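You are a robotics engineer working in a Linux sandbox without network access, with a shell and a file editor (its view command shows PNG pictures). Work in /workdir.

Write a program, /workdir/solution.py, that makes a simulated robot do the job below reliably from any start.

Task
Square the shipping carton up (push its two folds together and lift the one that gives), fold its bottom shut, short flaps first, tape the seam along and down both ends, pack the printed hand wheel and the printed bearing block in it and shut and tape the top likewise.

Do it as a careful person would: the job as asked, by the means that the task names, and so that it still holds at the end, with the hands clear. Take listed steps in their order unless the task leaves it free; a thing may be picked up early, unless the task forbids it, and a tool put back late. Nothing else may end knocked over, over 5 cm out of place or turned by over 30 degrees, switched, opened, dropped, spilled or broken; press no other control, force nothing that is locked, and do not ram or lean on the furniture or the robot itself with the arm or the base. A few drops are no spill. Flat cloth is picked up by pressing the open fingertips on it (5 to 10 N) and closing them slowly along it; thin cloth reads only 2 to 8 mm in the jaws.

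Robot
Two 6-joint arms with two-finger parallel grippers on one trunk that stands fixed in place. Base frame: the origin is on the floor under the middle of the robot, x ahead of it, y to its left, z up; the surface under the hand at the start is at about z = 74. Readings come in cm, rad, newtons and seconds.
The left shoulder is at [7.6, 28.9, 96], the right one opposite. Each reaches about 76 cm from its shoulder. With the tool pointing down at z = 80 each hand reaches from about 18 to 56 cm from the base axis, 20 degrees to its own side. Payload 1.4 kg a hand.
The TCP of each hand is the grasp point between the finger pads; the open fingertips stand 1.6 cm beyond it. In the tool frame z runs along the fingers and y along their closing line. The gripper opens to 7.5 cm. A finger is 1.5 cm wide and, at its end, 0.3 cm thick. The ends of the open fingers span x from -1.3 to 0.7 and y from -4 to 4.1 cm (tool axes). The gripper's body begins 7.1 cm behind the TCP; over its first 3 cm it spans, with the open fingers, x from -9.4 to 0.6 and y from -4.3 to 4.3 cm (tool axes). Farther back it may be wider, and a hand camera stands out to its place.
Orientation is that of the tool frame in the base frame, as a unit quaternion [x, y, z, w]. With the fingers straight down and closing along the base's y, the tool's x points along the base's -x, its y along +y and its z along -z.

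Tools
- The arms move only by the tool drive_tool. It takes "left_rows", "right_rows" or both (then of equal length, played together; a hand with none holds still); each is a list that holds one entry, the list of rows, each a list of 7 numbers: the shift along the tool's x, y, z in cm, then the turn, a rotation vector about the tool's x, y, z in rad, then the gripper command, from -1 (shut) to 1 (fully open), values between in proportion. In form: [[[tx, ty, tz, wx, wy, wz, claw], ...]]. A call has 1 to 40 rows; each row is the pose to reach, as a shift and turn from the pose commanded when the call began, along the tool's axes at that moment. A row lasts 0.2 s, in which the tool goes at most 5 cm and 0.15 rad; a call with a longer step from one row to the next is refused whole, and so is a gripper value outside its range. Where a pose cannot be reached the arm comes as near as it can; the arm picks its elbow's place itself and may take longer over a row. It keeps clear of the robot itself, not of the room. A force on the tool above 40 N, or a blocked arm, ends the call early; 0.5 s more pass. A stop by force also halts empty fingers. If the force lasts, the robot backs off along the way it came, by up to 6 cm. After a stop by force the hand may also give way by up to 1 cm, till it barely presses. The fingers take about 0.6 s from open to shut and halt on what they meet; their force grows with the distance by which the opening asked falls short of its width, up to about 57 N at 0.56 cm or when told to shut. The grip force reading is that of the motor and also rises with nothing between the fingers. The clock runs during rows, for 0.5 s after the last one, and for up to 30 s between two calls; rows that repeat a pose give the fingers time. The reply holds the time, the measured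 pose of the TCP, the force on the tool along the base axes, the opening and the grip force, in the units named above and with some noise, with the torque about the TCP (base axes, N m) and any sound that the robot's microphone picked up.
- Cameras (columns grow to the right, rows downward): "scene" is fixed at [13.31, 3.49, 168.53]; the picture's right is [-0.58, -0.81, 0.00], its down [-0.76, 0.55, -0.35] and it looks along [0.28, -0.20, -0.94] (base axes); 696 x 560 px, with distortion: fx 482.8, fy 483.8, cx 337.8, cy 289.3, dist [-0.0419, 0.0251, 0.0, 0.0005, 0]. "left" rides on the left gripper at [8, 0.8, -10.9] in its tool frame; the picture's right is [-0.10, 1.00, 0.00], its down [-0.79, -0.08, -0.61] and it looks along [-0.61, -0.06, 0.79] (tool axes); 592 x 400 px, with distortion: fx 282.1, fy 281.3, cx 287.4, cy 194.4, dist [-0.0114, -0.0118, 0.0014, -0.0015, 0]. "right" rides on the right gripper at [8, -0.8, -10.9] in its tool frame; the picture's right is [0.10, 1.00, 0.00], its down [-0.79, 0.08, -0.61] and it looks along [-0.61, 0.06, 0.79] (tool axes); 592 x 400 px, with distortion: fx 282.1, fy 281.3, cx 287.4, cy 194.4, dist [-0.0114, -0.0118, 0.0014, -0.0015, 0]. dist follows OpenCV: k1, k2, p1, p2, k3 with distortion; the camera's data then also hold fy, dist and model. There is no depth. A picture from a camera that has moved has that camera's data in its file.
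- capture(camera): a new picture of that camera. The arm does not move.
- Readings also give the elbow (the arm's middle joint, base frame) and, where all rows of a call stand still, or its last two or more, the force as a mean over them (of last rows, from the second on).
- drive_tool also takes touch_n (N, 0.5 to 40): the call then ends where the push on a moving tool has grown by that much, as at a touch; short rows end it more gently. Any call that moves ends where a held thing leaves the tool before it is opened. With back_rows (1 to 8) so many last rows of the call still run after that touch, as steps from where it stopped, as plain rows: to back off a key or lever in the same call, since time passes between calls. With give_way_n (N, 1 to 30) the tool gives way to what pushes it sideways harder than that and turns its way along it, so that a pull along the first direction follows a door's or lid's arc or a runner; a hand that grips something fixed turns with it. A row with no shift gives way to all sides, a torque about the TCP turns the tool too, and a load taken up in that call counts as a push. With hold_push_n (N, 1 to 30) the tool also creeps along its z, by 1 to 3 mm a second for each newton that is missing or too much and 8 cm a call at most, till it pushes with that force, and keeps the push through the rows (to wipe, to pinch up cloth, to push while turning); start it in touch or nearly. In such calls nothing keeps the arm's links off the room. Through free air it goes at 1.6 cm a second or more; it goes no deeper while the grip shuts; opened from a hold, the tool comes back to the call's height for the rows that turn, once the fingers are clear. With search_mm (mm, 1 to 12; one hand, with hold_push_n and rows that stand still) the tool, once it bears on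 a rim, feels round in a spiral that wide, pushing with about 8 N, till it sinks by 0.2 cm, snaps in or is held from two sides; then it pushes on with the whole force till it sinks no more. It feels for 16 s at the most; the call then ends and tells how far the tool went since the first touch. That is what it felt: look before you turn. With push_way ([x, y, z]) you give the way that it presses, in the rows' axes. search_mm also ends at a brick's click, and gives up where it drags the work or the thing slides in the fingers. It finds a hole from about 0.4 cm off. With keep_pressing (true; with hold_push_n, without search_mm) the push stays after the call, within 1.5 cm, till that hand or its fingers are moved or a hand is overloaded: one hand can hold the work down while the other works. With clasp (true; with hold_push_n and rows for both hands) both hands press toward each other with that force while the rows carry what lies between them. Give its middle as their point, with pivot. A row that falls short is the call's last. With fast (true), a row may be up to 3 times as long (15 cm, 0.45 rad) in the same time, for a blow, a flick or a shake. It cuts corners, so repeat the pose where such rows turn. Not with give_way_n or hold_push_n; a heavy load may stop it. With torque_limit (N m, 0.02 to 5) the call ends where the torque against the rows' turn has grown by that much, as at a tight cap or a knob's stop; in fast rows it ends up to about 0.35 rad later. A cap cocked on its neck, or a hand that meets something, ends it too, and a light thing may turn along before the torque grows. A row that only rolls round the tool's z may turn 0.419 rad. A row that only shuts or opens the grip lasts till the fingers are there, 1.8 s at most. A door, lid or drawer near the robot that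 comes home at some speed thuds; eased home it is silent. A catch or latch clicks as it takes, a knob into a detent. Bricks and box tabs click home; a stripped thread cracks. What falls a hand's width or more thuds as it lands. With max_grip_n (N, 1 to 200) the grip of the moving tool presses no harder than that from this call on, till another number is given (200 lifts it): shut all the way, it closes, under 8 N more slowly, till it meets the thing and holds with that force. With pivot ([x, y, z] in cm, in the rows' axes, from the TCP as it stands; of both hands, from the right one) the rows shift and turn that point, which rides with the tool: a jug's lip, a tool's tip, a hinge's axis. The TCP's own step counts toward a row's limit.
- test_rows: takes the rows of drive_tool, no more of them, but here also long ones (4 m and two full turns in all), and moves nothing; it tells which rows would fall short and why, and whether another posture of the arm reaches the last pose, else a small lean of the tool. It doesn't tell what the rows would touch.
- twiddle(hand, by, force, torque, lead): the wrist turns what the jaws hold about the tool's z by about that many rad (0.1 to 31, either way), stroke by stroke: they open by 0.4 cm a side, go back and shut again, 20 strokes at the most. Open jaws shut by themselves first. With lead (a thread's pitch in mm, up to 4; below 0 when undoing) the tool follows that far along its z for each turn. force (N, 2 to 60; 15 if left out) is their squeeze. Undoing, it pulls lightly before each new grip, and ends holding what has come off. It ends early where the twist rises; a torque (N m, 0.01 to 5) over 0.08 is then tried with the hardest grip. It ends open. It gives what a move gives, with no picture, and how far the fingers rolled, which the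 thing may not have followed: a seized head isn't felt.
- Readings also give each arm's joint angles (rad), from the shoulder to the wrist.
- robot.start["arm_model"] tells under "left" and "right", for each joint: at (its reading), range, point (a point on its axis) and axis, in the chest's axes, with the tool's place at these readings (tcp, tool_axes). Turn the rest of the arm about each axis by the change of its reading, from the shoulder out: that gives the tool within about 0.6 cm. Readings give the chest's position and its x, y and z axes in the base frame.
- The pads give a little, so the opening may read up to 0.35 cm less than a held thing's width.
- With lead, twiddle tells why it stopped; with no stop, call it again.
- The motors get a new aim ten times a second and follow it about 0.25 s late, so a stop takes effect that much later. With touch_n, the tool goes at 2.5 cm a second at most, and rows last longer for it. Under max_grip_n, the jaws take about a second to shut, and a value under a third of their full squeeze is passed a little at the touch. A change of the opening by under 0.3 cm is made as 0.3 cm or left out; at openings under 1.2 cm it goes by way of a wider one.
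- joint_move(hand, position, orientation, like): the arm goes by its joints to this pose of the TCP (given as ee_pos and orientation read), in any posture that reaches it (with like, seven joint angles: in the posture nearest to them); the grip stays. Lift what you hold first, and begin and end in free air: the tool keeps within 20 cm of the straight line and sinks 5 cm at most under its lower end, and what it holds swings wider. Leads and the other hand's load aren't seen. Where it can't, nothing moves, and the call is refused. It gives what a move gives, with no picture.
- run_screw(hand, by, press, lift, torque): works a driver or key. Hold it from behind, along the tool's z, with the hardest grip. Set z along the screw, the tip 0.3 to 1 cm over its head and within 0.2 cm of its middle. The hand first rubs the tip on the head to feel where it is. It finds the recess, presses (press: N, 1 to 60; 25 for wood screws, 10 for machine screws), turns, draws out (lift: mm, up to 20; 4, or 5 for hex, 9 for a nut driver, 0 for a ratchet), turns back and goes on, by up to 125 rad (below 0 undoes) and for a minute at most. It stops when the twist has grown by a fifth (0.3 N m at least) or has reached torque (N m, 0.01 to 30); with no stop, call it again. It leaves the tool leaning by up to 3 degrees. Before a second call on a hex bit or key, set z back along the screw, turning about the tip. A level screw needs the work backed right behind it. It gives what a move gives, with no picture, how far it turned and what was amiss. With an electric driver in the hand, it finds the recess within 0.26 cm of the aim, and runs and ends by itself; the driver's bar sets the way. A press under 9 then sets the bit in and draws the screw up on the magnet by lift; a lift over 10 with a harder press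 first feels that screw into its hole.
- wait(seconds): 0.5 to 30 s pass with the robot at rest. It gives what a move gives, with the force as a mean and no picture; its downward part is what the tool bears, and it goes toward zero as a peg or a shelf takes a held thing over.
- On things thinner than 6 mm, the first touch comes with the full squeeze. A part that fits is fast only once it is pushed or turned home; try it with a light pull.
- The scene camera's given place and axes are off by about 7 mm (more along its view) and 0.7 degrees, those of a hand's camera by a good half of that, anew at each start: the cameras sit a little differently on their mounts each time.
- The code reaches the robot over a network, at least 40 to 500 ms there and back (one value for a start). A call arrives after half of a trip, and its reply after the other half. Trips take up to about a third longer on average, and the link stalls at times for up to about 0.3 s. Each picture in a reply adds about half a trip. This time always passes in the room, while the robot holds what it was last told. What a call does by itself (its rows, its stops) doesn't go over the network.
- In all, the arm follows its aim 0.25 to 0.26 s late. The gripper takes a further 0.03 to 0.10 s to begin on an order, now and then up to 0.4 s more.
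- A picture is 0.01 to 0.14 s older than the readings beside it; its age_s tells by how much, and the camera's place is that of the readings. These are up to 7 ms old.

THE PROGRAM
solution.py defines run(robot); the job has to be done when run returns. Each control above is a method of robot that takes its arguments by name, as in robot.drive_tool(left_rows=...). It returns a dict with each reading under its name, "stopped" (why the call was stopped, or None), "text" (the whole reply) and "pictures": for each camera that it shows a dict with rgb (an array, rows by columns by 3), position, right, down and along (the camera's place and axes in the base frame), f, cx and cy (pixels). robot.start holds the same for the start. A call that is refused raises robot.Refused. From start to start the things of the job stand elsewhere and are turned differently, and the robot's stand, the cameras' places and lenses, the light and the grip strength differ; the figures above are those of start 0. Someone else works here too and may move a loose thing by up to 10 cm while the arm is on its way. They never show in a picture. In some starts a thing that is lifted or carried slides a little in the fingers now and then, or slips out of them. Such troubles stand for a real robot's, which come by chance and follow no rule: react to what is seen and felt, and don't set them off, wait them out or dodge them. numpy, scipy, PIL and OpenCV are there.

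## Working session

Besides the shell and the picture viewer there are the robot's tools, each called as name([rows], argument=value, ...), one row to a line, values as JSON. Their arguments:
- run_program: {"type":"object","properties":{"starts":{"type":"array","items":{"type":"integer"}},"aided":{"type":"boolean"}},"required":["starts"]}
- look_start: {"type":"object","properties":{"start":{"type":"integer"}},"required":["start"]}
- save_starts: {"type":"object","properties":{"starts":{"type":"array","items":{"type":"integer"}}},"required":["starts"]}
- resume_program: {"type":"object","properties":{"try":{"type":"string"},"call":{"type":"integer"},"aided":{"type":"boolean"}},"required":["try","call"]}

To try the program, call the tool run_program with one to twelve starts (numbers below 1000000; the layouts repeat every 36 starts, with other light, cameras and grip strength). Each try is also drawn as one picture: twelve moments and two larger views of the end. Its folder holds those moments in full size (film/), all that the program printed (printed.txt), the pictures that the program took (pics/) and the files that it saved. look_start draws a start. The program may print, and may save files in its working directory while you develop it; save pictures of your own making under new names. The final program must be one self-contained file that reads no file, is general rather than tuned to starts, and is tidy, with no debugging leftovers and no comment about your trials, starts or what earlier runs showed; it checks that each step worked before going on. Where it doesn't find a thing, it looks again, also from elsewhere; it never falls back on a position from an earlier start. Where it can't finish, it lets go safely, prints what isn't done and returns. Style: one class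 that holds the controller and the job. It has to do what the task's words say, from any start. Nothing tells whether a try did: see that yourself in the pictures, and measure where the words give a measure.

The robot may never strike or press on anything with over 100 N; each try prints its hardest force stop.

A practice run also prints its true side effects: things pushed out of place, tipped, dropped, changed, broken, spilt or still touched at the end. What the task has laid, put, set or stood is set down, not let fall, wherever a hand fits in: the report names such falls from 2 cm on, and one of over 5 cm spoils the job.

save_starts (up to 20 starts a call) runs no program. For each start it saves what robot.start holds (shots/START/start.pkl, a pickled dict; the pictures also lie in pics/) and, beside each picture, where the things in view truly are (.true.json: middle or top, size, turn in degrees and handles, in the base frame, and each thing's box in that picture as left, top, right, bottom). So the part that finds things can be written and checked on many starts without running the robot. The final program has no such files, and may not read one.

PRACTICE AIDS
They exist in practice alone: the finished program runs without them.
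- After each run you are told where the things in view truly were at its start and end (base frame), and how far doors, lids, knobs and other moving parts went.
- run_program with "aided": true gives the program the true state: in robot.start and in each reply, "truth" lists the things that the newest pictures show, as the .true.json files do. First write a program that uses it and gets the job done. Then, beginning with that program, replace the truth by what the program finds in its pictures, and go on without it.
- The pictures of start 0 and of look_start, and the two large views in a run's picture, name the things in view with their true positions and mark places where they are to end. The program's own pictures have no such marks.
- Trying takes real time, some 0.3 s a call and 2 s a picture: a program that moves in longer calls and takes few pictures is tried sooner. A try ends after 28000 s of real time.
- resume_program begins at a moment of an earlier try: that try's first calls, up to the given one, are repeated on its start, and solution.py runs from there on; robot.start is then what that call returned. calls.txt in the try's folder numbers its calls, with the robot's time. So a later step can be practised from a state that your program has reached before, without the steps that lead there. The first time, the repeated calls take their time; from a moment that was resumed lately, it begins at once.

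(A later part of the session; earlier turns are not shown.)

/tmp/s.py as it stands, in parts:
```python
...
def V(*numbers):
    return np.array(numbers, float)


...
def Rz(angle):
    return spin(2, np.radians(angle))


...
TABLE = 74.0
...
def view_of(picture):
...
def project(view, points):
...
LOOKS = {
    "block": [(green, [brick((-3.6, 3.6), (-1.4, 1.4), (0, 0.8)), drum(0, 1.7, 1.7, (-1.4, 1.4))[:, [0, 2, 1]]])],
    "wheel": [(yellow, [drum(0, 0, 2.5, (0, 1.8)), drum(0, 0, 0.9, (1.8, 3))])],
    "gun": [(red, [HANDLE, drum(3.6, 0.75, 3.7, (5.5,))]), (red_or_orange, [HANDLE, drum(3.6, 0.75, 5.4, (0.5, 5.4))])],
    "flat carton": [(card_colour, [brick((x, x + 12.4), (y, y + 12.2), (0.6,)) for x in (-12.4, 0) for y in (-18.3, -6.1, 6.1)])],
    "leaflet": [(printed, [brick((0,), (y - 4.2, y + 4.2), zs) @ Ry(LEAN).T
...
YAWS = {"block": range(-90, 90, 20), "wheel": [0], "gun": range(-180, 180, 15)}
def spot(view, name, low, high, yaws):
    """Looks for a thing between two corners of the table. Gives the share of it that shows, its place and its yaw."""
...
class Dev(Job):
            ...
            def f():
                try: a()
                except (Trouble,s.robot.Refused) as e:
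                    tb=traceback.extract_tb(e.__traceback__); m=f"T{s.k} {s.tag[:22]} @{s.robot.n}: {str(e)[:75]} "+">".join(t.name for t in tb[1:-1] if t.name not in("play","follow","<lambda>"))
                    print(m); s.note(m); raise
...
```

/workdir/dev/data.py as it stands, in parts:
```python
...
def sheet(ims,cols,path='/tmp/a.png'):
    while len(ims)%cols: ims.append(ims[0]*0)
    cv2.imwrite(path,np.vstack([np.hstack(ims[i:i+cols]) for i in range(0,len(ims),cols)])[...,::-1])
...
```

```bash
cd /workdir; cat src/5_tape.py; cat dev/build.py dev/devx.py
```

```text
    # ---------------------------------------------------------------- the tape gun

    def gun_pose(self, gun, hold, grip=GUN_GRIP):
        return gun.centre + Rz(gun.yaw) @ grip, Rz(gun.yaw) @ hold

    @staticmethod
    def gun_load(hold, grip):
        return np.column_stack([(GUN_BALLS[:, :3] - grip) @ hold, GUN_BALLS[:, 3]])

    def taping_ease(self, gun):
        """How well the right hand can take the gun for taping as it lies."""
        pose = self.gun_pose(gun, GUN_HOLD)
        return self.ease("right", [pose, self.above(pose, 8)], 5.2, ("gun", "arm"))

    def take_gun(self, hold, grip=GUN_GRIP):
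        """Takes the gun by its handle. Gives the place where it lay."""
        self.travel({"right": (*self.above(self.gun_pose(self.things["gun"], hold, grip), 8), 6.5)})
        gun = self.see_close("right", "gun")
        pose = self.gun_pose(gun, hold, grip)
        self.follow({"right": [self.above(pose, 5), pose]}, speed=1.5)
        del self.things["gun"]
        if not 1.5 < self.grip(0, "right") < 3.2:
            self.follow({"right": [(*pose, 6.5), self.above(pose, 8)]})
            raise Trouble("the fingers missed the gun's handle")
        self.load["right"] = self.gun_load(hold, grip)
        self.put_down["right"] = lambda: self.bring_gun(gun, hold, grip)
        return gun

    def bring_gun(self, goal, hold, grip=GUN_GRIP):
        self.give_room("right")
        pose = self.gun_pose(goal, hold, grip)
        self.travel({"right": self.carrying((pose[0] + 7 * Z, pose[1]), hold, grip)}, speed=2.5)
        self.set_gun_down(goal, hold, grip)

    def carrying(self, pose, hold, grip, share=1.0):
        return pushing("right", pose, ((GUN_MIDDLE - grip) @ hold, share * GUN_WEIGHT * Z))

    def set_gun_down(self, gun, hold, grip=GUN_GRIP):
        pose = self.gun_pose(gun, hold, grip)
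        self.follow({"right": [self.carrying((pose[0] + 0.6 * Z, pose[1]), hold, grip), pose]}, speed=1)
        self.let_go("right", "gun")
        self.things["gun"] = gun
        self.follow({"right": [self.above(pose, 8)]}, hold=0)

    def swivel_gun(self, goal):
        """Takes the gun from its handle's end and lays it at the goal."""
        gun, options = self.things["gun"], []
        for pitch, roll, back in product((0, 12, 24, 36), (0, -10, -20), (0, 2.5)):
            hold, grip = Rx(roll) @ Ry(-pitch) @ DOWN, GUN_GRIP - back * X
            poses = [self.gun_pose(place, hold, grip) for place in (gun, goal)]
            ease = self.ease("right", poses + [self.above(pose, 8) for pose in poses], 5.2, ("gun", "arm"))
            options.append((ease - pitch / 200 - back / 10 + roll / 50, hold, grip))
        _, hold, grip = max(options, key=lambda option: option[0])
        gun = self.take_gun(hold, grip)
        first, last = (self.gun_pose(place, hold, grip) for place in (gun, goal))
        self.follow({"right": [self.carrying((p + 2 * Z, R), hold, grip) for p, R in
                               (first, between(first, last, 0.5), last)]}, speed=1.2, turn=0.09, hold=0)
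        self.set_gun_down(goal, hold, grip)

    def ready_gun(self):
        """Lays the gun so that the hand gets the grip that taping needs."""
        gun = self.things["gun"]
        handle, options = gun.centre + Rz(gun.yaw) @ GUN_GRIP, []
        handle[0] = min(handle[0], max(self.edge + 11, 33))
        for yaw in range(20, 85, 5):
            goal = Thing(handle - Rz(yaw) @ GUN_GRIP, yaw)
            options.append((self.taping_ease(goal) - yaw / 1000, goal))
        self.swivel_gun(max(options, key=lambda option: option[0])[1])

    # ---------------------------------------------------------------- taping

    def seam_axes(self):
        """Axes along the seam away from the robot, to its left and up."""
        return Rz(self.long_axis())

    def roller_pose(self, place, pitch):
        """The hand's pose that puts the gun's roller at a place, given in the seam's axes from the middle of the top."""
        gun = self.seam_axes() @ Ry(pitch) @ Rx(90)
        return self.rim() + BOARD / 2 * Z + self.seam_axes() @ place + gun @ (GUN_GRIP - ROLLER), gun @ GUN_HOLD

    def roller_command(self, place, pitch, force=(0, 0, 0)):
        return pushing("right", self.roller_pose(place + self.trim + self.offset, pitch),
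                       ((GUN_MIDDLE - GUN_GRIP) @ GUN_HOLD, GUN_WEIGHT * Z),
                       ((ROLLER - GUN_GRIP) @ GUN_HOLD, self.seam_axes() @ force))

    def roller(self):
        """Where the readings put the roller, in the seam's axes."""
        p, R = self.pose("right")
        return (p + R @ GUN_HOLD.T @ (ROLLER - GUN_GRIP) - self.rim() - BOARD / 2 * Z) @ self.seam_axes() - self.offset

    def roll(self, place, pitch, force=(0, 0, 0), steer=(1, 1, 1), tries=1, speed=0.8):
        """Moves the roller and corrects its place along the axes that are steered. Counts the rips of drawn tape."""
        rips = 0
        for _ in range(tries):
            self.follow({"right": [self.roller_command(place, pitch, force)]}, speed=speed)
            rips += self.heard.count("rip")
            error = (place - self.roller()) * steer
            self.trim = np.clip(self.trim + 0.7 * error, -2.5, 2.5)
            if np.abs(error).max() < 0.3:
                break
        return rips

    def feel(self, place, pitch, toward, force=2.5):
        """Pushes the gun on a face of the carton that it should meet at this place, and corrects the offset by that."""
        for depth in (0, 1.5, 3):
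            self.roll(place + depth * toward, pitch, force * toward, 1 - np.abs(toward))
            beyond = (self.roller() - place) @ toward
            if beyond < depth + 0.6:
                self.offset = self.offset + beyond * toward
                return
        raise Trouble("the gun does not meet the carton")

    def gun_joints(self, way):
        """The right arm's joint angles along a way of the roller, and the least room to their limits."""
        solved = [inverse("right", self.roller_pose(V(*place), pitch)) for *place, pitch in way]
        return np.array([q for q, _ in solved]), min(reach for _, reach in solved)

    def press_seam(self, along, stops, skews, way):
        """Ease and commands, one for each (height, force, opening), for the left hand to bear on both long flaps
        while the gun goes its way."""
        right, options = self.gun_joints(way)[0], []
        for skew, tilt in product(skews, (42, 50, 58)):
            R = leaning(heading(self.long_axis() + skew), tilt)
            poses = [(*touching("left", self.rim() + self.seam_axes() @ V(along, 0, BOARD / 2 + height), R, -force * Z,
                                V(0.6, 0, 1.6)), width) for height, force, width in stops]
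            left = np.tile(inverse("left", poses[-1])[0], (len(way), 1))
            room = self.clearance("left", left, stops[-1][2], ("carton",), right).min()
            options.append((min(self.ease("left", poses), room / 2 + 0.5) + room / 1000, poses))
        return max(options, key=lambda option: option[0])

    def flap_press(self):
        return self.press_seam(-3, ((7, 0, 7.5), (4, 0, 7.5), (2, 6, 7), (0, 15, 5)), (-25,), FAR_WAY)

    def anchor_press(self):
        return self.press_seam(5, ((5, 0, 1.5), (0.3, 0, 1.5), (0, 8, 1.5), (0, 17, 1.5)), (-75, -60, -45), NEAR_WAY)

    def tape(self):
        """Holds the long flaps down and rolls tape up the far wall, along the seam and down the near wall."""
        self.give_room("right")
        rest = self.take_gun(GUN_HOLD)
        self.follow({"right": [self.carrying((self.aim["right"][0] + 7 * Z, self.aim["right"][1]), GUN_HOLD, GUN_GRIP)]},
                    speed=1.2, hold=0)
        hold = self.flap_press()[1]
        self.travel({"left": hold[0]})
        self.check_carton()
        self.follow({"left": hold[1:]}, speed=1)
        if self.tip("left")[2] > self.rim()[2] + 2.4:
            raise Trouble("the long flaps don't lie flat")
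        self.set_flaps(1, 90)
        self.feel_for_carton()
        self.tape_wall(REACH, 88, -4.5 * X, (-2.6, -4, -5.2, -4, -2.6, -0.9))
        self.tape_far_end()
        self.follow({"left": [hold[1][:2], hold[0][:2]]}, speed=1.5, hold=0)
        self.travel({"left": self.shifted("left", self.seam_axes() @ V(-2, 20, 2))})
        self.tape_top(np.arange(7.6, -7.8, -0.9))
        self.roll_top(-7.7, 2)
        anchor = self.anchor_press()[1]
        self.travel({"left": anchor[0]})
        self.follow({"left": anchor[1:]}, speed=1)
        self.tape_near_end()
        self.tape_wall(-REACH, 36, V(4.2, 0, -0.5), (-2.6, -1.2, -2.6, -4, -5.2))
        self.roll(V(-REACH - 2, 0, -5), 46, steer=(0, 0, 0))
        self.follow({"right": [self.roller_command(V(-REACH - 2, 0, 8), 60)]}, speed=1.5)
        self.follow({"left": anchor[1::-1]}, hold=0)
        self.taped += 1
        self.bring_gun(rest, GUN_HOLD)

    def tape_wall(self, along, pitch, force, heights):
        """Rolls up and down a wall, and again a little to the side until the tape rips all the way."""
        middle, total = self.offset[1], 0
        for attempt, aside in enumerate(ASIDE):
            self.offset[1] = middle + aside
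            if attempt:
                self.roll(V(along + np.sign(along) * 0.8, 0, heights[0]), pitch, tries=2)
            rips = sum(self.roll(V(along, 0, height), pitch, force, (0, 1, 1)) for height in heights)
            total += rips
            if rips >= 3:
                return
        if total < 4:
            raise Trouble("the tape does not take on the end wall")
        self.offset[1] = middle

    def feel_for_carton(self):
        """Touches the carton's top and far wall with the gun, to learn how far off the readings are."""
        self.trim, self.offset = np.zeros(3), np.zeros(3)
        self.travel({"right": self.roller_command(V(7.5, -6, 5), 86)}, speed=2.5)
        self.roll(V(7.5, -6, 3.2), 86)
        self.feel(V(7.5, -6, ROLLER_RADIUS), 86, -Z, 3.5)
        self.follow({"right": [self.roller_command(place, 87) for place in (V(7.5, -6, 3), V(REACH + 2, 0, 3))]}, hold=0)
        self.roll(V(REACH + 2, 0, -3), 88, tries=2, speed=1.5)
        self.feel(V(REACH, 0, -3), 88, -X)

    def roll_top(self, along, force=7):
        """Rolls to a place on the seam. Gives the count of rips, or None if the roller has dropped over an edge."""
        pitch = np.interp(along, (-11, -9.5, -7, -2, 3, 9), (36, 42, 50, 65, 78, 83))
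        rips = self.roll(V(along, 0, ROLLER_RADIUS), pitch, -force * Z, (1, 1, 0))
        drop = ROLLER_RADIUS + 0.5 - self.roller()[2]
        if drop < 1:
            self.offset[2] -= drop
            return rips

    def land(self, along, pitch):
        """Sets the roller on the seam from above."""
        self.roll(V(along, 0, 3.2), pitch, tries=2)
        self.roll(V(along, 0, ROLLER_RADIUS), pitch, -3.5 * Z, (1, 1, 0))
        self.offset[2] += self.roller()[2] - ROLLER_RADIUS

    def tape_far_end(self):
        """Lifts the roller over the far edge, sets it down and rolls back to that edge."""
        def climb():
            self.trim[0] = 0
            self.roll(V(REACH + 0.8, 0, -0.5), 88, steer=(0, 1, 0))
            self.roll(V(REACH + 0.3, 0, 3.2), 86, tries=2)
            self.land(7.6, 83)
        climb()
        for along in (7.6, 8.4, 9.1, 9.7, 10.2):
            if self.roll_top(along) is None:
                return climb()

    def tape_top(self, stops):
        """Rolls along the seam. Where the tape stops ripping, it goes back and tries a little to the side."""
        k, last, attempt, middle = 0, 1, 0, self.offset[1]
        while k < len(stops):
            if self.roll_top(stops[k]) and k >= last:
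                last, attempt, middle = k, 0, self.offset[1]
            k += 1
            if k - last > 3:
                attempt = (attempt + 1) % len(ASIDE)
                self.offset[1] = middle + ASIDE[attempt]
                k, last = (last + 1, last) if attempt else (k, k - 1)

    def tape_near_end(self):
        """Rolls on until the roller drops over the near edge, and feels for the wall below it."""
        for along in np.arange(-7.7, -15, -0.7):
            if self.roll_top(along, 6) is None:
                break
        else:
            raise Trouble("the gun does not find the near edge")
        self.offset[0] += self.roller()[0] + REACH - 0.6
        self.trim[0] = 0
        self.roll(V(-REACH - 1.2, 0, -1.5), 36, steer=(1, 1, 0))
        self.roll(V(-REACH - 1.2, 0, -3), 36, tries=2)
        self.feel(V(-REACH, 0, -3), 36, X)

    # ---------------------------------------------------------------- the job

    def next_step(self):
        """What is to be done next, by what was last seen: its name, the action and how often it may be tried."""
        carton, top = self.carton, self.taped > 0
        if not self.stands:
            return "find the things", self.survey, 3
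        end, gun = "top" if top else "bottom", self.things["gun"]
        if self.taped == 2:
            if np.linalg.norm(gun.centre - self.gun_home.centre) > 2.5 or abs(wrap(gun.yaw - self.gun_home.yaw)) > 14:
                return "put the tape gun back", lambda: self.swivel_gun(self.gun_home), 5
            return None
        if not standing(carton):
            if carton.shear < 30:
                return "open the flat carton", self.open_up, 16
            return "stand the carton " + ("on its bottom" if top else "up"), self.stand_up, 4
        if top != self.top_is_up():
            return "turn the carton over", self.tip_over, 4 * top
        for name in PARTS:
            if top and name not in self.packed:
                return "pack the " + name, lambda: self.pack(name), 6
        long, short = carton.flaps[int(top), ::2].min(), carton.flaps[int(top), 1::2].min()
        if long < 35 and short < 70:
            if not top and (abs(carton.shear - 90) > 6 or short < 20):
                return "square the carton", self.twist, 5
            place = self.stands[top][0] if top else self.square_place()
            if not self.stands_at(place, 90, 1 if top else 2):
                return "turn the carton for its short " + end + " flaps", lambda: self.turn(place, 90), 5
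            return "fold the short " + end + " flaps", lambda: self.fold(0), 3
        if long < 35:
            if not self.stands_at(*self.stands[top]):
                return "turn the carton for its long " + end + " flaps", lambda: self.turn(*self.stands[top]), 5
            return "fold the long " + end + " flaps", lambda: self.fold(1), 3
        if self.taping_ease(gun) < 0.5:
            return "lay the gun ready for the " + end, self.ready_gun, 6
        return "tape the " + end, self.tape, 5

    def let_loose(self):
        """After a trouble: draws the hands back and sets down what they still hold."""
        self.wait(1)
        for hand in HANDS:
            if self.load[hand] is not None and self.now[hand + "_width"] < 0.6:
                self.load[hand] = None
                del self.put_down[hand]
        for hand in HANDS[::-1]:
            self.withdraw(hand)
        for put_down in list(self.put_down.values()):
            put_down()

    def attempt(self, *actions):
        """Runs the actions, up to the first trouble. Tells whether there was none."""
        try:
            for action in actions:
                action()
            return True
        except (Trouble, self.robot.Refused) as trouble:
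            self.trouble = str(trouble)
            return False

    def run(self):
        tries = {}
        while step := self.next_step():
            name, action, limit = step
            tries[name] = tries.get(name, 0) + 1
            checks = [self.see_carton, self.find_missing] if self.stands else []
            if tries[name] > limit or not (self.attempt(action, *checks) or any(
                    self.attempt(self.let_loose, *checks) for _ in range(3))):
                self.attempt(self.let_loose)
                print("Not done: could not", name, "nor do what comes after it. Last trouble:", self.trouble)
                return
        print("Done: the carton is packed and taped.")


def run(robot):
    Job(robot).run()

#!/usr/bin/env python3
# build.py [stop=name_part] [steps=n] [run=NN start=S call=N] [chunk=n] [exp=xN] [final=1]
import sys,glob,pickle,base64; sys.path.insert(0,'/workdir/dev')
def build(args):
    cfg={k:(int(v) if v.isdigit() else v) for k,v in (a.split('=') for a in args)}
    if 'run' in cfg:
        run=glob.glob(f"/workdir/runs/{cfg['run']:03d}_start{cfg.get('start','*')}")[0]
        cfg['state']=base64.b64encode(open(f"{run}/state{cfg['call']:03d}.pkl",'rb').read()).decode()
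        print("resume",run.split('/')[-1],"call",cfg['call'])
    src="".join(open(f).read() for f in sorted(glob.glob('/workdir/src/[1-5]*.py'))).rstrip()+"\n"
    if 'final' not in cfg: src+=f"CFG={cfg!r}\n"+open('/workdir/dev/devx.py').read()
    if 'exp' in cfg: src+="\n"+open(f"/workdir/dev/{cfg['exp']}.py").read()
    compile(src,'solution.py','exec'); return src
if __name__=="__main__": src=build(sys.argv[1:]); open('/workdir/solution.py','w').write(src)
import pickle, base64, time, traceback
from scipy.optimize import least_squares
np.set_printoptions(precision=1, suppress=True, linewidth=200)
NAMES={"block":"printed bearing block","wheel":"printed hand wheel","gun":"red tape gun"}
class Spy:
    def __init__(s,robot,job): s.r=robot; s.start=robot.start if not CFG.get('state') else {**robot.start,'pictures':{'scene':{'position':(0,0,0)}}}; s.Refused=robot.Refused; s.n=CFG.get("call",0); s.job=job
    def __getattr__(s,k):
        f=getattr(s.r,k)
        def g(**a):
            r=f(**a); s.n+=1; s.job.spy(k,a,r); return r
        return g
def things_of(r):
    t=r.get("truth"); t=t["things"] if isinstance(t,dict) else t
    return {x["name"]:x for x in t or []}
LAST=[2.0]
def true_carton(T,guess):
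    obs=[]
    for k,w in enumerate(("front","left","back","right")):
        n="shipping carton"+("" if w=="front" else f" {w} wall")
        if n in T: obs.append((k,0,V(*T[n]["centre"])))
        for e,end in ((-1,"bottom"),(1,"top")):
            n=f"shipping carton {w} {end} flap"
            if n in T: obs.append((k,e,V(*T[n]["pivot"])))
    if len(obs)<5:
        if "shipping carton" not in T or "shipping carton inside" not in T: return None
        f=V(*T["shipping carton"]["centre"]); v=V(*T["shipping carton inside"]["top"])-f; a=-heading(T["shipping carton"]["yaw"])
        if abs(v@a)>1.5: return None
        R=Rot.align_vectors([a,unit(v)],[X,unit(V(0,7.6,-4.2))],weights=[1,5])[0].as_matrix(); sh=LAST[0]
        return Carton(f+SHORT*R@V(-cos(sh),sin(sh),0),R,sh,np.full((2,4),np.nan))
    ang={w:T.get(f"shipping carton {w} wall",{}).get("now") for w in ("left","right","back")}
    sh=[a if w!="back" else 180-a for w,a in ang.items() if a is not None]
    def res(x,R0):
        R=Rot.from_rotvec(x[3:6]).as_matrix()@R0; d=V(-cos(x[6]),sin(x[6]),0)
        W=[-SHORT*d,LONG*X,SHORT*d,-LONG*X]
        return np.r_[np.concatenate([x[:3]+R@(W[k]+e*(4.8-.4*(k%2))*Z)-p for k,e,p in obs]),[(x[6]-s)*.3 for s in sh]]
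    m=np.mean([o[2] for o in obs],0)
    fits=[(least_squares(res,np.r_[m,0,0,0,sh[0] if sh else 90],args=(R0,)),R0) for R0 in ([guess.axes,guess.axes@Rz(180)] if guess else [LYING,Rz(90)@LYING,Rz(-90)@LYING])]
    f,R0=min(fits,key=lambda f:f[0].cost); x=f.x
    fl=np.array([[T.get(f"shipping carton {w} {end} flap",{}).get("now",np.nan) for w in ("front","left","back","right")] for end in ("bottom","top")])
    LAST[0]=x[6]
    return Carton(x[:3],Rot.from_rotvec(x[3:6]).as_matrix()@R0,x[6],fl)
def show(c):
    k=np.argmax(abs(c.axes[2])); tilt=np.degrees(np.arccos(min(1,abs(c.axes[2,k]))))
    return f"c={c.centre} up={'+-'[int(c.axes[2,k]<0)]}{'abt'[k]} yaw={azimuth(c.axes[:,2 if k<2 else 0]):.0f} tilt={tilt:.0f} sh={c.shear:.0f} fl="+"|".join(" ".join("-" if np.isnan(v) else f"{v:.0f}" for v in r) for r in np.reshape(c.flaps,(2,-1)))
def pack_(v):
    return ("C",tuple(v)) if isinstance(v,Carton) else ("T",tuple(v)) if isinstance(v,Thing) else {k:pack_(x) for k,x in v.items()} if isinstance(v,dict) else v
def unpack_(v):
    if isinstance(v,tuple) and len(v)==2 and isinstance(v[0],str): return (Carton if v[0]=="C" else Thing)(*v[1])
    return {k:unpack_(x) for k,x in v.items()} if isinstance(v,dict) else v
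class Dev(Job):
    def __init__(s,robot):
        s.T={}; s.flaps=np.zeros((2,4)); s.tag=""; s.k=-1; s.loose=False; s.errs=[]
        super().__init__(Spy(robot,s)); s.T=things_of(robot.start)
        if CFG.get("state"): s.__dict__.update(unpack_(pickle.loads(base64.b64decode(CFG["state"])))); LAST[0]=s.carton.shear if s.carton else 2
    def spy(s,k,a,r):
        if "truth" in r: s.T=things_of(r)
        line=f"[{s.robot.n}] {k[:5]} t={r.get('time_s')}"
        if k=="drive_tool":
            for h in HANDS:
                if h+"_rows" in a: line+=f" {h[0]}{len(a[h+'_rows'][0])} {V(*r[h+'_ee_pos'])} F{V(*r[h+'_wrist_force'])} w{r[h+'_width']}"
        line+=" "+" ".join(l for l in r["text"].split("\n") if "heard" in l)+(" STOP "+r["stopped"][:120] if r.get("stopped") else "")
        if "reach" in r["text"]: line+="\n  # TEXT "+" ".join(l for l in r["text"].split("\n") if "reach" in l)[:400]
        c=true_carton(s.T,s.carton) if s.carton else None
        if c: line+="\n        "+show(c); s.flaps=np.where(np.isnan(c.flaps),s.flaps,c.flaps)
        open("log.txt","a").write(line+"\n")
    def play(s,rows,**o):
        c=CFG.get("chunk")
        if not c or "travel" in [t.name for t in traceback.extract_stack()[-3:]]: return super().play(rows,**o)
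        for i in range(0,max(map(len,rows.values())),c): super().play({h:r[i:i+c] for h,r in rows.items()},**o)
    def note(s,*a):
        open("log.txt","a").write("  # "+" ".join(map(str,a))+"\n")
    def capture(s,camera):
        v=super().capture(camera)
        pickle.dump(dict(pic=s.now["pictures"][camera],truth=s.T,true=(lambda c:c and tuple(c))(true_carton(s.T,s.carton)),flaps=s.flaps,tag=s.tag,k=s.k,q={h:s.joints(h) for h in HANDS},read={h:s.reading(h) for h in HANDS},width={h:s.now[h+"_width"] for h in HANDS},load=s.load,carton=s.carton and tuple(s.carton),things={n:tuple(t) for n,t in s.things.items()},lens=s.lens_error,taped=s.taped),open(f"cap{s.robot.n:03d}_{camera}.pkl","wb"))
        return v
    def true_thing(s,name):
        t=s.T.get(NAMES[name]); return t and Thing(V(*t["centre"]),t["yaw"])
    def see_carton(s):
        want=s.carton; v=super().see_carton(); c=true_carton(s.T,s.carton); x=""
        if c: x=f"ERR {(s.carton.centre-c.centre)[:2]} {np.degrees(apart(c,s.carton)[1]):.0f} sh{wrap(s.carton.shear-c.shear):.0f}"; s.errs.append((s.carton.centre-c.centre)[:2])
        for n,t in s.things.items():
            u=s.true_thing(n)
            if u and np.linalg.norm((u.centre-t.centre)[:2])>1: x+=f" {n}{(t.centre-u.centre)[:2]}"
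        s.note("SEEN",show(s.carton),f"mis{misfit(v,s.carton):.2f}",x); return v
    def see_close(s,hand,name):
        t=super().see_close(hand,name); u=s.true_thing(name); s.note("CLOSE",name,t.centre,round(t.yaw),u and (t.centre-u.centre)); return t
    def roll(s,place,pitch,force=(0,0,0),*a,**k):
        d=super().roll(place,pitch,force,*a,**k); g=s.T.get(NAMES["gun"]); c=true_carton(s.T,s.carton); x=""
        if g and c:
            G=s.pose("right")[1]@GUN_HOLD.T; az=s.long_axis()+wrap(azimuth(c.axes[:,0])-s.long_axis(),180)
            x=(V(*g["centre"])+G@ROLLER-c.centre-4.98*Z)@Rz(az)
            x[1]+=14.15*cos(pitch)*sin(wrap(g["yaw"]-azimuth(G[:,0]),180))*(pitch<80)
        s.note("ROLL",place,round(pitch),V(*force),"read",s.roller()+s.offset,"true~",x,"off",s.offset,"RIP"*d,"SNAP" if "snap" in s.heard else "")
        return d
    def feel(s,*a):
        super().feel(*a); s.note("FEEL",s.offset)
    def plan_stands(s):
        super().plan_stands(); s.note("PLAN edge",s.edge,"side",s.side,"leaflet",s.leaflet.centre,round(s.leaflet.yaw),"lens",s.lens_error[2:],"st",*[f"{p[0]:.0f},{p[1]:.0f},{y}" for p,y in s.stands.values()])
    def save(s,loose):
        s.loose=loose
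        pickle.dump(pack_({k:v for k,v in s.__dict__.items() if k not in ("robot","now","T","put_down")}),open(f"state{s.robot.n:03d}.pkl","wb"))
    def next_step(s):
        s.save(False); step=super().next_step()
        if step is None or CFG.get("stop","\0").replace("_"," ") in step[0] or CFG.get("steps",999)<=0:
            print("END",step and step[0],"calls",s.robot.n,"t",round(s.now["time_s"]),"err",np.median(s.errs,0) if s.errs else ""); return None
        if "steps" in CFG: CFG["steps"]-=1
        s.k+=1; s.tag=step[0]; s.note("STEP",s.k,s.tag,"call",s.robot.n); return step
    def let_loose(s):
        s.save(True); s.note("LOOSE"); super().let_loose()
    def attempt(s,*actions):
        def wrapped(a):
            def f():
                try: a()
                except (Trouble,s.robot.Refused) as e:
                    tb=traceback.extract_tb(e.__traceback__); m=f"T{s.k} {s.tag[:22]} @{s.robot.n}: {str(e)[:75]} "+">".join(t.name for t in tb[1:-1] if t.name not in("play","follow","<lambda>"))
                    print(m); s.note(m); raise
            return f
        return super().attempt(*map(wrapped,actions))
def run(robot):
    job=globals()[CFG.get("cls","Dev")](robot)
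    if job.loose:
        for h in HANDS:
            if job.load[h] is not None: job.put_down[h]=lambda: None
        any(job.attempt(job.let_loose,job.see_carton,job.find_missing) for _ in range(3))
    job.run()
```

```bash
cd /workdir; sed -n 250,297p src/4_steps.py; cat dev/lg.py dev/cp.py dev/data.py dev/ed.py dev/env.py; ls runs | tail -8
```

```text
    def set_on_table(self, hand, place):
        """Lowers the fingertips to a place on the table. Gives the place at which the hand feels it."""
        if not self.touch(hand, self.at_fold(hand, place - 1.5 * Z), 2.8):
            raise Trouble("the " + hand + " hand does not find the table")
        return self.tip(hand)

    def open_up(self):
        way = self.flat_way()
        self.make_room(way)
        if len(way) > 1:
            self.slide_along(way)
        else:
            self.crease_height += self.open_flat(self.crease_height)

    def open_flat(self, height):
        """Pushes the two folds together, lifts the right one and carries it over the top. The right fingertips have
        to meet the fold at the height of its crease: gives how much higher to try next."""
        left, middle = self.carton.axes[:, 0], self.carton.centre * V(1, 1, 0) + TABLE * Z
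        places = {hand: middle + SIDE[hand] * (LONG + SHORT + 1.6) * left for hand in HANDS}
        self.travel({hand: self.at_fold(hand, places[hand] + 4.5 * Z) for hand in HANDS})
        self.check_carton()
        corner, fold = (self.set_on_table(hand, places[hand]) for hand in HANDS)
        fold, start = fold + height * Z, fold
        self.follow({"left": [self.at_fold("left", corner, -3 * Z)], "right": [self.at_fold("right", fold + 0.3 * Z)]})
        for way in np.arange(0.35, 5.5, 0.35):
            self.follow({"right": [self.at_fold("right", fold + way * left)]}, hold=2)
            met = way > 1 and V(*self.now["right_wrist_force"]) @ left < -4
            if met:
                break
            fold[2] += np.clip(start[2] + height - self.tip("right")[2], -0.3, 0.3) * 0.6
        fold, span = self.tip("right"), np.linalg.norm(self.tip("left") - self.tip("right"))

        def arc(angle, force, out=0):
            place = fold + 2 * SHORT * left + (2 * SHORT + out) * (Z * sin(angle) - left * cos(angle))
            return self.at_fold("right", place, force * unit(corner - place))
        if met:
            stops = ((0, 5), (7, 8), (10, 14), (10, 19), (20, 17), (34, 12))
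            self.follow({"right": [arc(*stop) for stop in stops],
                         "left": [self.at_fold("left", corner, -3 * Z - 0.6 * force * left) for _, force in stops]}, speed=0.5, hold=2)
        stiff = met and np.linalg.norm(self.tip("left") - self.tip("right")) > span - 1.6
        if not met:
            way = [self.at_fold("right", fold + 4 * Z)]
        elif stiff:
            self.follow({"right": [arc(20, 8)], "left": [self.at_fold("left", corner, -2 * Z)]}, speed=1, hold=0)
            way = [arc(3, 3), arc(2, 0, 2), arc(15, 0, 3)]
        else:
            self.follow({"right": [arc(45, 6), arc(65, 2), arc(85, 2, -0.8), arc(107, 2, -1.2)],
#!/usr/bin/env python3
# lg.py run [start] first last : compact log of steps
import sys,glob,re
a=sys.argv[1:]; r=a[0].split(':'); d=sorted(glob.glob(f"/workdir/runs/{int(r[0]):03d}_start{r[1] if len(r)>1 else '*'}"))[0]
lo,hi=(int(a[1]),int(a[2] if len(a)>2 and a[2].isdigit() else a[1])) if len(a)>1 and a[1].isdigit() else (0,99)
k=-1; last=None; out=[]
for l in open(d+'/log.txt'):
    l=re.sub(r'\s+',' ',l.strip()).replace('[ ','[').replace(' ]',']').replace('drive ','').replace('. ',' ').replace('.]',']')
    m=re.match(r'# STEP (\d+)',l)
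    if m: k=int(m[1])
    if not lo<=k<=hi: continue
    if l.startswith('c=['):
        if l!=last and 'n' not in a: out[-1]+='  | '+l[2:].replace('tilt=0 ','').replace('up=','').replace('fl=','').replace('yaw=','y')
        last=l
    elif 'captu' in l: out.append('cap')
    else: out.append(re.sub(r't=\S+ ','',l).replace(' w0.0',''))
for l in out:
    if l=='cap' or ('n' in a and l[0]!='#' and 'STOP' not in l) or ('r' in a and not (l[0]=='#' or 'STOP' in l)) or ('c' in a and l[0]=='#' and 'STEP' not in l): continue
    print(l[:230])
#!/usr/bin/env python3
# cp.py run[:start] name... : montage of cap pickles (number) or film frames (fN)
import sys,glob,cv2,pickle,numpy as np
r=sys.argv[1].split(':'); d=sorted(glob.glob(f"/workdir/runs/{int(r[0]):03d}_start{r[1] if len(r)>1 else '*'}"))[0]
def get(i):
    if i[0]=='f': return cv2.imread(sorted(glob.glob(d+'/film/*'))[int(i[1:])])
    f=sorted(glob.glob(d+'/cap*.pkl'))[-1] if i=='last' else glob.glob(d+f'/cap{int(i):03d}_*.pkl')[0]
    return pickle.load(open(f,'rb'))['pic']['rgb'][...,::-1]
ims=[get(i) for i in sys.argv[2:]]
W=560 if len(ims)>1 else 700
ims=[cv2.resize(np.clip(i*1.25,0,255).astype('u1'),(W,int(W*i.shape[0]/i.shape[1])),interpolation=cv2.INTER_AREA) for i in ims]
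H=max(i.shape[0] for i in ims); ims=[cv2.copyMakeBorder(i,0,H-i.shape[0],0,0,0) for i in ims]
if len(ims)%2 and len(ims)>1: ims.append(ims[0]*0)
cv2.imwrite('/tmp/a.png',np.vstack([np.hstack(ims[i:i+2]) for i in range(0,len(ims),2)]))
exec(open('/workdir/dev/env.py').read())
def caps(runs=("081","088"),cam="scene"):
    for r in runs:
        for d in sorted(glob.glob(f"/workdir/runs/{r}_start*")):
            for f in sorted(glob.glob(d+f"/cap*_{cam}.pkl")):
                c=pickle.load(open(f,'rb')); c['file']=f; c['start']=int(d.split('start')[-1]); c['id']=f"{r}:{c['start']}:{f.split('cap')[-1][:3]}"; yield c
def sheet(ims,cols,path='/tmp/a.png'):
    while len(ims)%cols: ims.append(ims[0]*0)
    cv2.imwrite(path,np.vstack([np.hstack(ims[i:i+cols]) for i in range(0,len(ims),cols)])[...,::-1])
def proj(pic,P):
    d=(np.asarray(P,float)-pic['position'])@np.column_stack([pic['right'],pic['down'],pic['along']])
    x,y=d[...,0]/d[...,2],d[...,1]/d[...,2]; k1,k2,p1,p2,k3=pic['dist']; r=x*x+y*y; g=1+r*(k1+r*(k2+r*k3))
    return np.stack([pic['cx']+pic['f']*(x*g+2*p1*x*y+p2*(r+2*x*x)),pic['cy']+pic['fy']*(y*g+p1*(r+2*y*y)+2*p2*x*y)],-1)
def crop(pic,centre,cm=22,size=200,img=None):
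    u,v=proj(pic,centre); s=cm*pic['f']/((centre-pic['position'])@pic['along'])*2/size
    M=np.array([[s,0,u-s*size/2],[0,s,v-s*size/2]])
    return cv2.warpAffine(pic['rgb'] if img is None else img,M,(size,size),flags=cv2.WARP_INVERSE_MAP|cv2.INTER_LINEAR),lambda uv:(uv-M[:,2])/s
def truec(c):
    if not c['true']: return None
    t=Carton(*c['true']); f=np.where(np.isnan(t.flaps),c['flaps'],t.flaps)
    return t._replace(flaps=f[:,[1,0,3,2]] if int(c['id'][:3])<=88 else f)
def start_pics(rng=range(36)):
    for s in rng:
        S=pickle.load(open(f'/workdir/shots/{s}/start.pkl','rb')); yield s,S
def masked(c,grow=1.0):
    v=view_of(c['pic'])
    for h in HANDS:
        M,Rr=arm_balls(h,c['q'][h],c['width'][h],c['load'][h])
        for u,r in zip(project(v,M),(Rr+grow)*v.lens[0]/np.maximum(depth(v,M),1)): cv2.circle(v.open,tuple(np.int32(u)),int(r),0,-1)
    return v
def drawc(im,f,view,carton,col=(255,0,0)):
    for q in panels(carton): cv2.polylines(im,[np.int32(16*f(project(view,q)))],True,col,1,cv2.LINE_AA,4)
import re
def sub(f,a,b,n=1):
    f='/workdir/'+f; s=open(f).read(); assert s.count(a)>=1,(f,a); open(f,'w').write(s.replace(a,b) if n==0 else s.replace(a,b,n))
def meth(f,name,new):
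    """replace a method (with its decorator) by new text"""
    f='/workdir/'+f; s=open(f).read()
    m=re.search(r"^(    @\w+\n)?    def "+name+r"\(.*?(?=^    def |^    @|^    # ----|^class |^def |\Z)",s,re.S|re.M); assert m,(f,name)
    open(f,'w').write(s[:m.start()]+(new.strip('\n')+"\n\n" if new.strip() else "")+s[m.end():])
import sys,glob,pickle; sys.path.insert(0,'/workdir/dev')
from build import build
exec(compile(build([]),'/tmp/s.py','exec')); open('/tmp/s.py','w').write(build([]))
def rundir(r):
    r=str(r).split(':'); return sorted(glob.glob(f"/workdir/runs/{int(r[0]):03d}_start{r[1] if len(r)>1 else '*'}"))[0]
088_start20
088_start27
088_start4
088_start7
089_start1
089_start27
089_start3
089_start7
```

```bash
cd /workdir; python3 dev/lg.py 89:1 0 99 n r | cut -c1-200 | grep -v ROLL | tail -40; cat > /tmp/t1.py <<'E'
exec(open('/workdir/dev/data.py').read())
c=pickle.load(open('/workdir/runs/089_start3/cap149_right.pkl','rb'))
print(c['things'],c['truth'].get('red tape gun'))
v=view_of(c['pic'])
t=c['truth']['red tape gun']; near=V(*t['centre'])
print(spot(v,'gun',near-12,near+12,YAWS['gun']))
print(spot(v,'gun',near-12,near+12,t['yaw']+np.arange(-30,31,15)))
ims=[c['pic']['rgb']]+[np.dstack([np.uint8((f(v)+1)*127)]*3) for f in (red,red_or_orange)]
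im=ims[0].copy()
for b in LOOKS['gun'][1][1]:
    cv2.polylines(im,[cv2.convexHull(np.int32(project(v,near*V(1,1,0)+TABLE*Z+b@Rz(t['yaw']).T)))],True,(0,255,0),1)
sheet([im]+ims[1:],2)
E
python3 /tmp/t1.py
```

```text
# FEEL [1.2 0 -0.4]
# SEEN c=[43 -7.1 86.6] up=-t yaw=155 tilsh=88 fl=84 91 91 90|0 0 0 0 mis0.14 ERR [-0.3 0.2] 0 sh-1
# STEP 10 turn the carton over call 219
# SEEN c=[41.7 -6.8 85.2] up=+a yaw=-178 tilsh=87 fl=84 91 91 90|0 0 0 0 mis0.05 ERR [-0.2 0.2] 2 sh-2
# STEP 11 stand the carton on its bottom call 227
# SEEN c=[38.1 -6.6 79.7] up=+t yaw=-2 tilsh=88 fl=84 91 91 90|-0 -1 0 1 mis0.01 ERR [-0.6 0.4] 1 sh-1
# STEP 12 pack the block call 241
# CLOSE block [51.7 10.6 75.7] -23 [-0.1 0.1 0]
# SEEN c=[37.5 -6.5 79.7] up=+t yaw=-2 tilsh=88 fl=84 91 91 90|-1 -1 1 -2 mis0.04 ERR [-0.5 0.5] 0 sh-0
# STEP 13 pack the wheel call 254
# CLOSE wheel [31.7 9.6 75.5] 0 [-0.3 -0 0]
# SEEN c=[37.2 -6.5 79.7] up=+t yaw=-2 tilsh=89 fl=84 91 91 90|-1 -0 1 -2 mis0.05 ERR [-0.5 0.5] 1 sh0
# STEP 14 turn the carton for its short top flaps call 266
# SEEN c=[39.4 -1.5 79.7] up=+t yaw=89 tilsh=89 fl=84 91 91 90|-2 -1 -0 -3 mis0.05 ERR [-0.6 0.5] 0 sh0
# STEP 15 turn the carton for its short top flaps call 276
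# SEEN c=[39.4 -2.8 79.7] up=+t yaw=90 tilsh=89 fl=84 91 91 90|-2 1 0 -3 mis0.05 ERR [-0.6 0.6] 0 sh1
# STEP 16 fold the short top flaps call 285
# SEEN c=[39.2 -2.9 79.7] up=+t yaw=88 tilsh=89 fl=84 91 91 90|-1 87 1 78 mis0.02 ERR [-0.6 0.4] 0 sh0
# STEP 17 turn the carton for its long top flaps call 302
# SEEN c=[41.5 -2.3 79.7] up=+t yaw=166 tilsh=89 fl=84 91 91 90|-4 91 -1 76 mis0.02 ERR [-0.4 0.3] 0 sh1
# STEP 18 fold the long top flaps call 312
[333] l3 [44 7.5 84] F[0.3 4.5 -0.4] w1.54 r3 [40.5 -7 90.9] F[-4.8 -8 10.8] w1.5 STOP stopped in row 3 (right hand): the force on the tool passed its limit at 47 N (the readings are from after the st
# T18 fold the long top flap @333: stopped in row 3 (right hand): the force on the tool passed its limit at 47 fold
# LOOSE
# SEEN c=[41.8 -1.6 79.7] up=+t yaw=166 tilsh=92 fl=84 91 91 90|-3 90 11 77 mis0.03 ERR [-0.6 0.3] 0 sh-1
# STEP 19 turn the carton for its long top flaps call 338
# SEEN c=[40.7 -3.2 79.7] up=+t yaw=165 tilsh=90 fl=84 91 91 90|-4 88 7 78 mis0.04 ERR [-0.5 0.1] 1 sh-2
# STEP 20 fold the long top flaps call 348
[360] l2 [43.4 5.4 87.3] F[2 4.4 0.9] w1.54 r2 [38.5 -11.4 86] F[-2.1 -6.9 3.2] w1.54 STOP stopped in row 2 (right hand): the force on the tool passed its limit at 42 N (the readings are from after th
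# T20 fold the long top flap @360: stopped in row 2 (right hand): the force on the tool passed its limit at 42 fold
# LOOSE
# SEEN c=[40.4 -5.2 79.7] up=+t yaw=165 tilsh=90 fl=84 91 91 90|-5 87 16 76 mis0.06 ERR [-0.5 -0.3] 1 sh-1
# STEP 21 turn the carton for its long top flaps call 365
# SEEN c=[40.9 -1.9 79.7] up=+t yaw=167 tilsh=91 fl=84 91 91 90|-3 91 15 76 mis0.06 ERR [-0.5 -0.1] 1 sh-0
# STEP 22 fold the long top flaps call 375
# SEEN c=[39 -9.1 79.7] up=+t yaw=171 tilsh=93 fl=84 91 91 90|-1 92 9 79 mis0.02 ERR [-0.4 0.4] 0 sh0
# STEP 23 turn the carton for its long top flaps call 394
# SEEN c=[40.6 -1.9 79.7] up=+t yaw=166 tilsh=90 fl=84 91 91 90|-3 92 12 78 mis0.05 ERR [-0.5 -0] 1 sh-2
# STEP 24 fold the long top flaps call 404
# LOOSE
{'block': (array([54.2,  5.2, 75.7]), np.float64(-23.7630113741059)), 'wheel': (array([29.8,  4.5, 75.5]), np.float64(0.0))} {'name': 'red tape gun', 'centre': [41.4, -57.6, 76.9], 'size': [30.7, 12.5, 5.8], 'yaw': 20.0, 'tilt': 0, 'foot_top_z': [74.0, 79.8], 'handles': [[33.2, -62.5, 76.9]]}
(np.float64(0.2323400495385576), array([ 41.7, -57. ,  74. ]), np.float64(19.718499964916326))
(np.float64(0.23237977403521598), array([ 41.7, -57. ,  74. ]), np.float64(19.59318360024703))
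```

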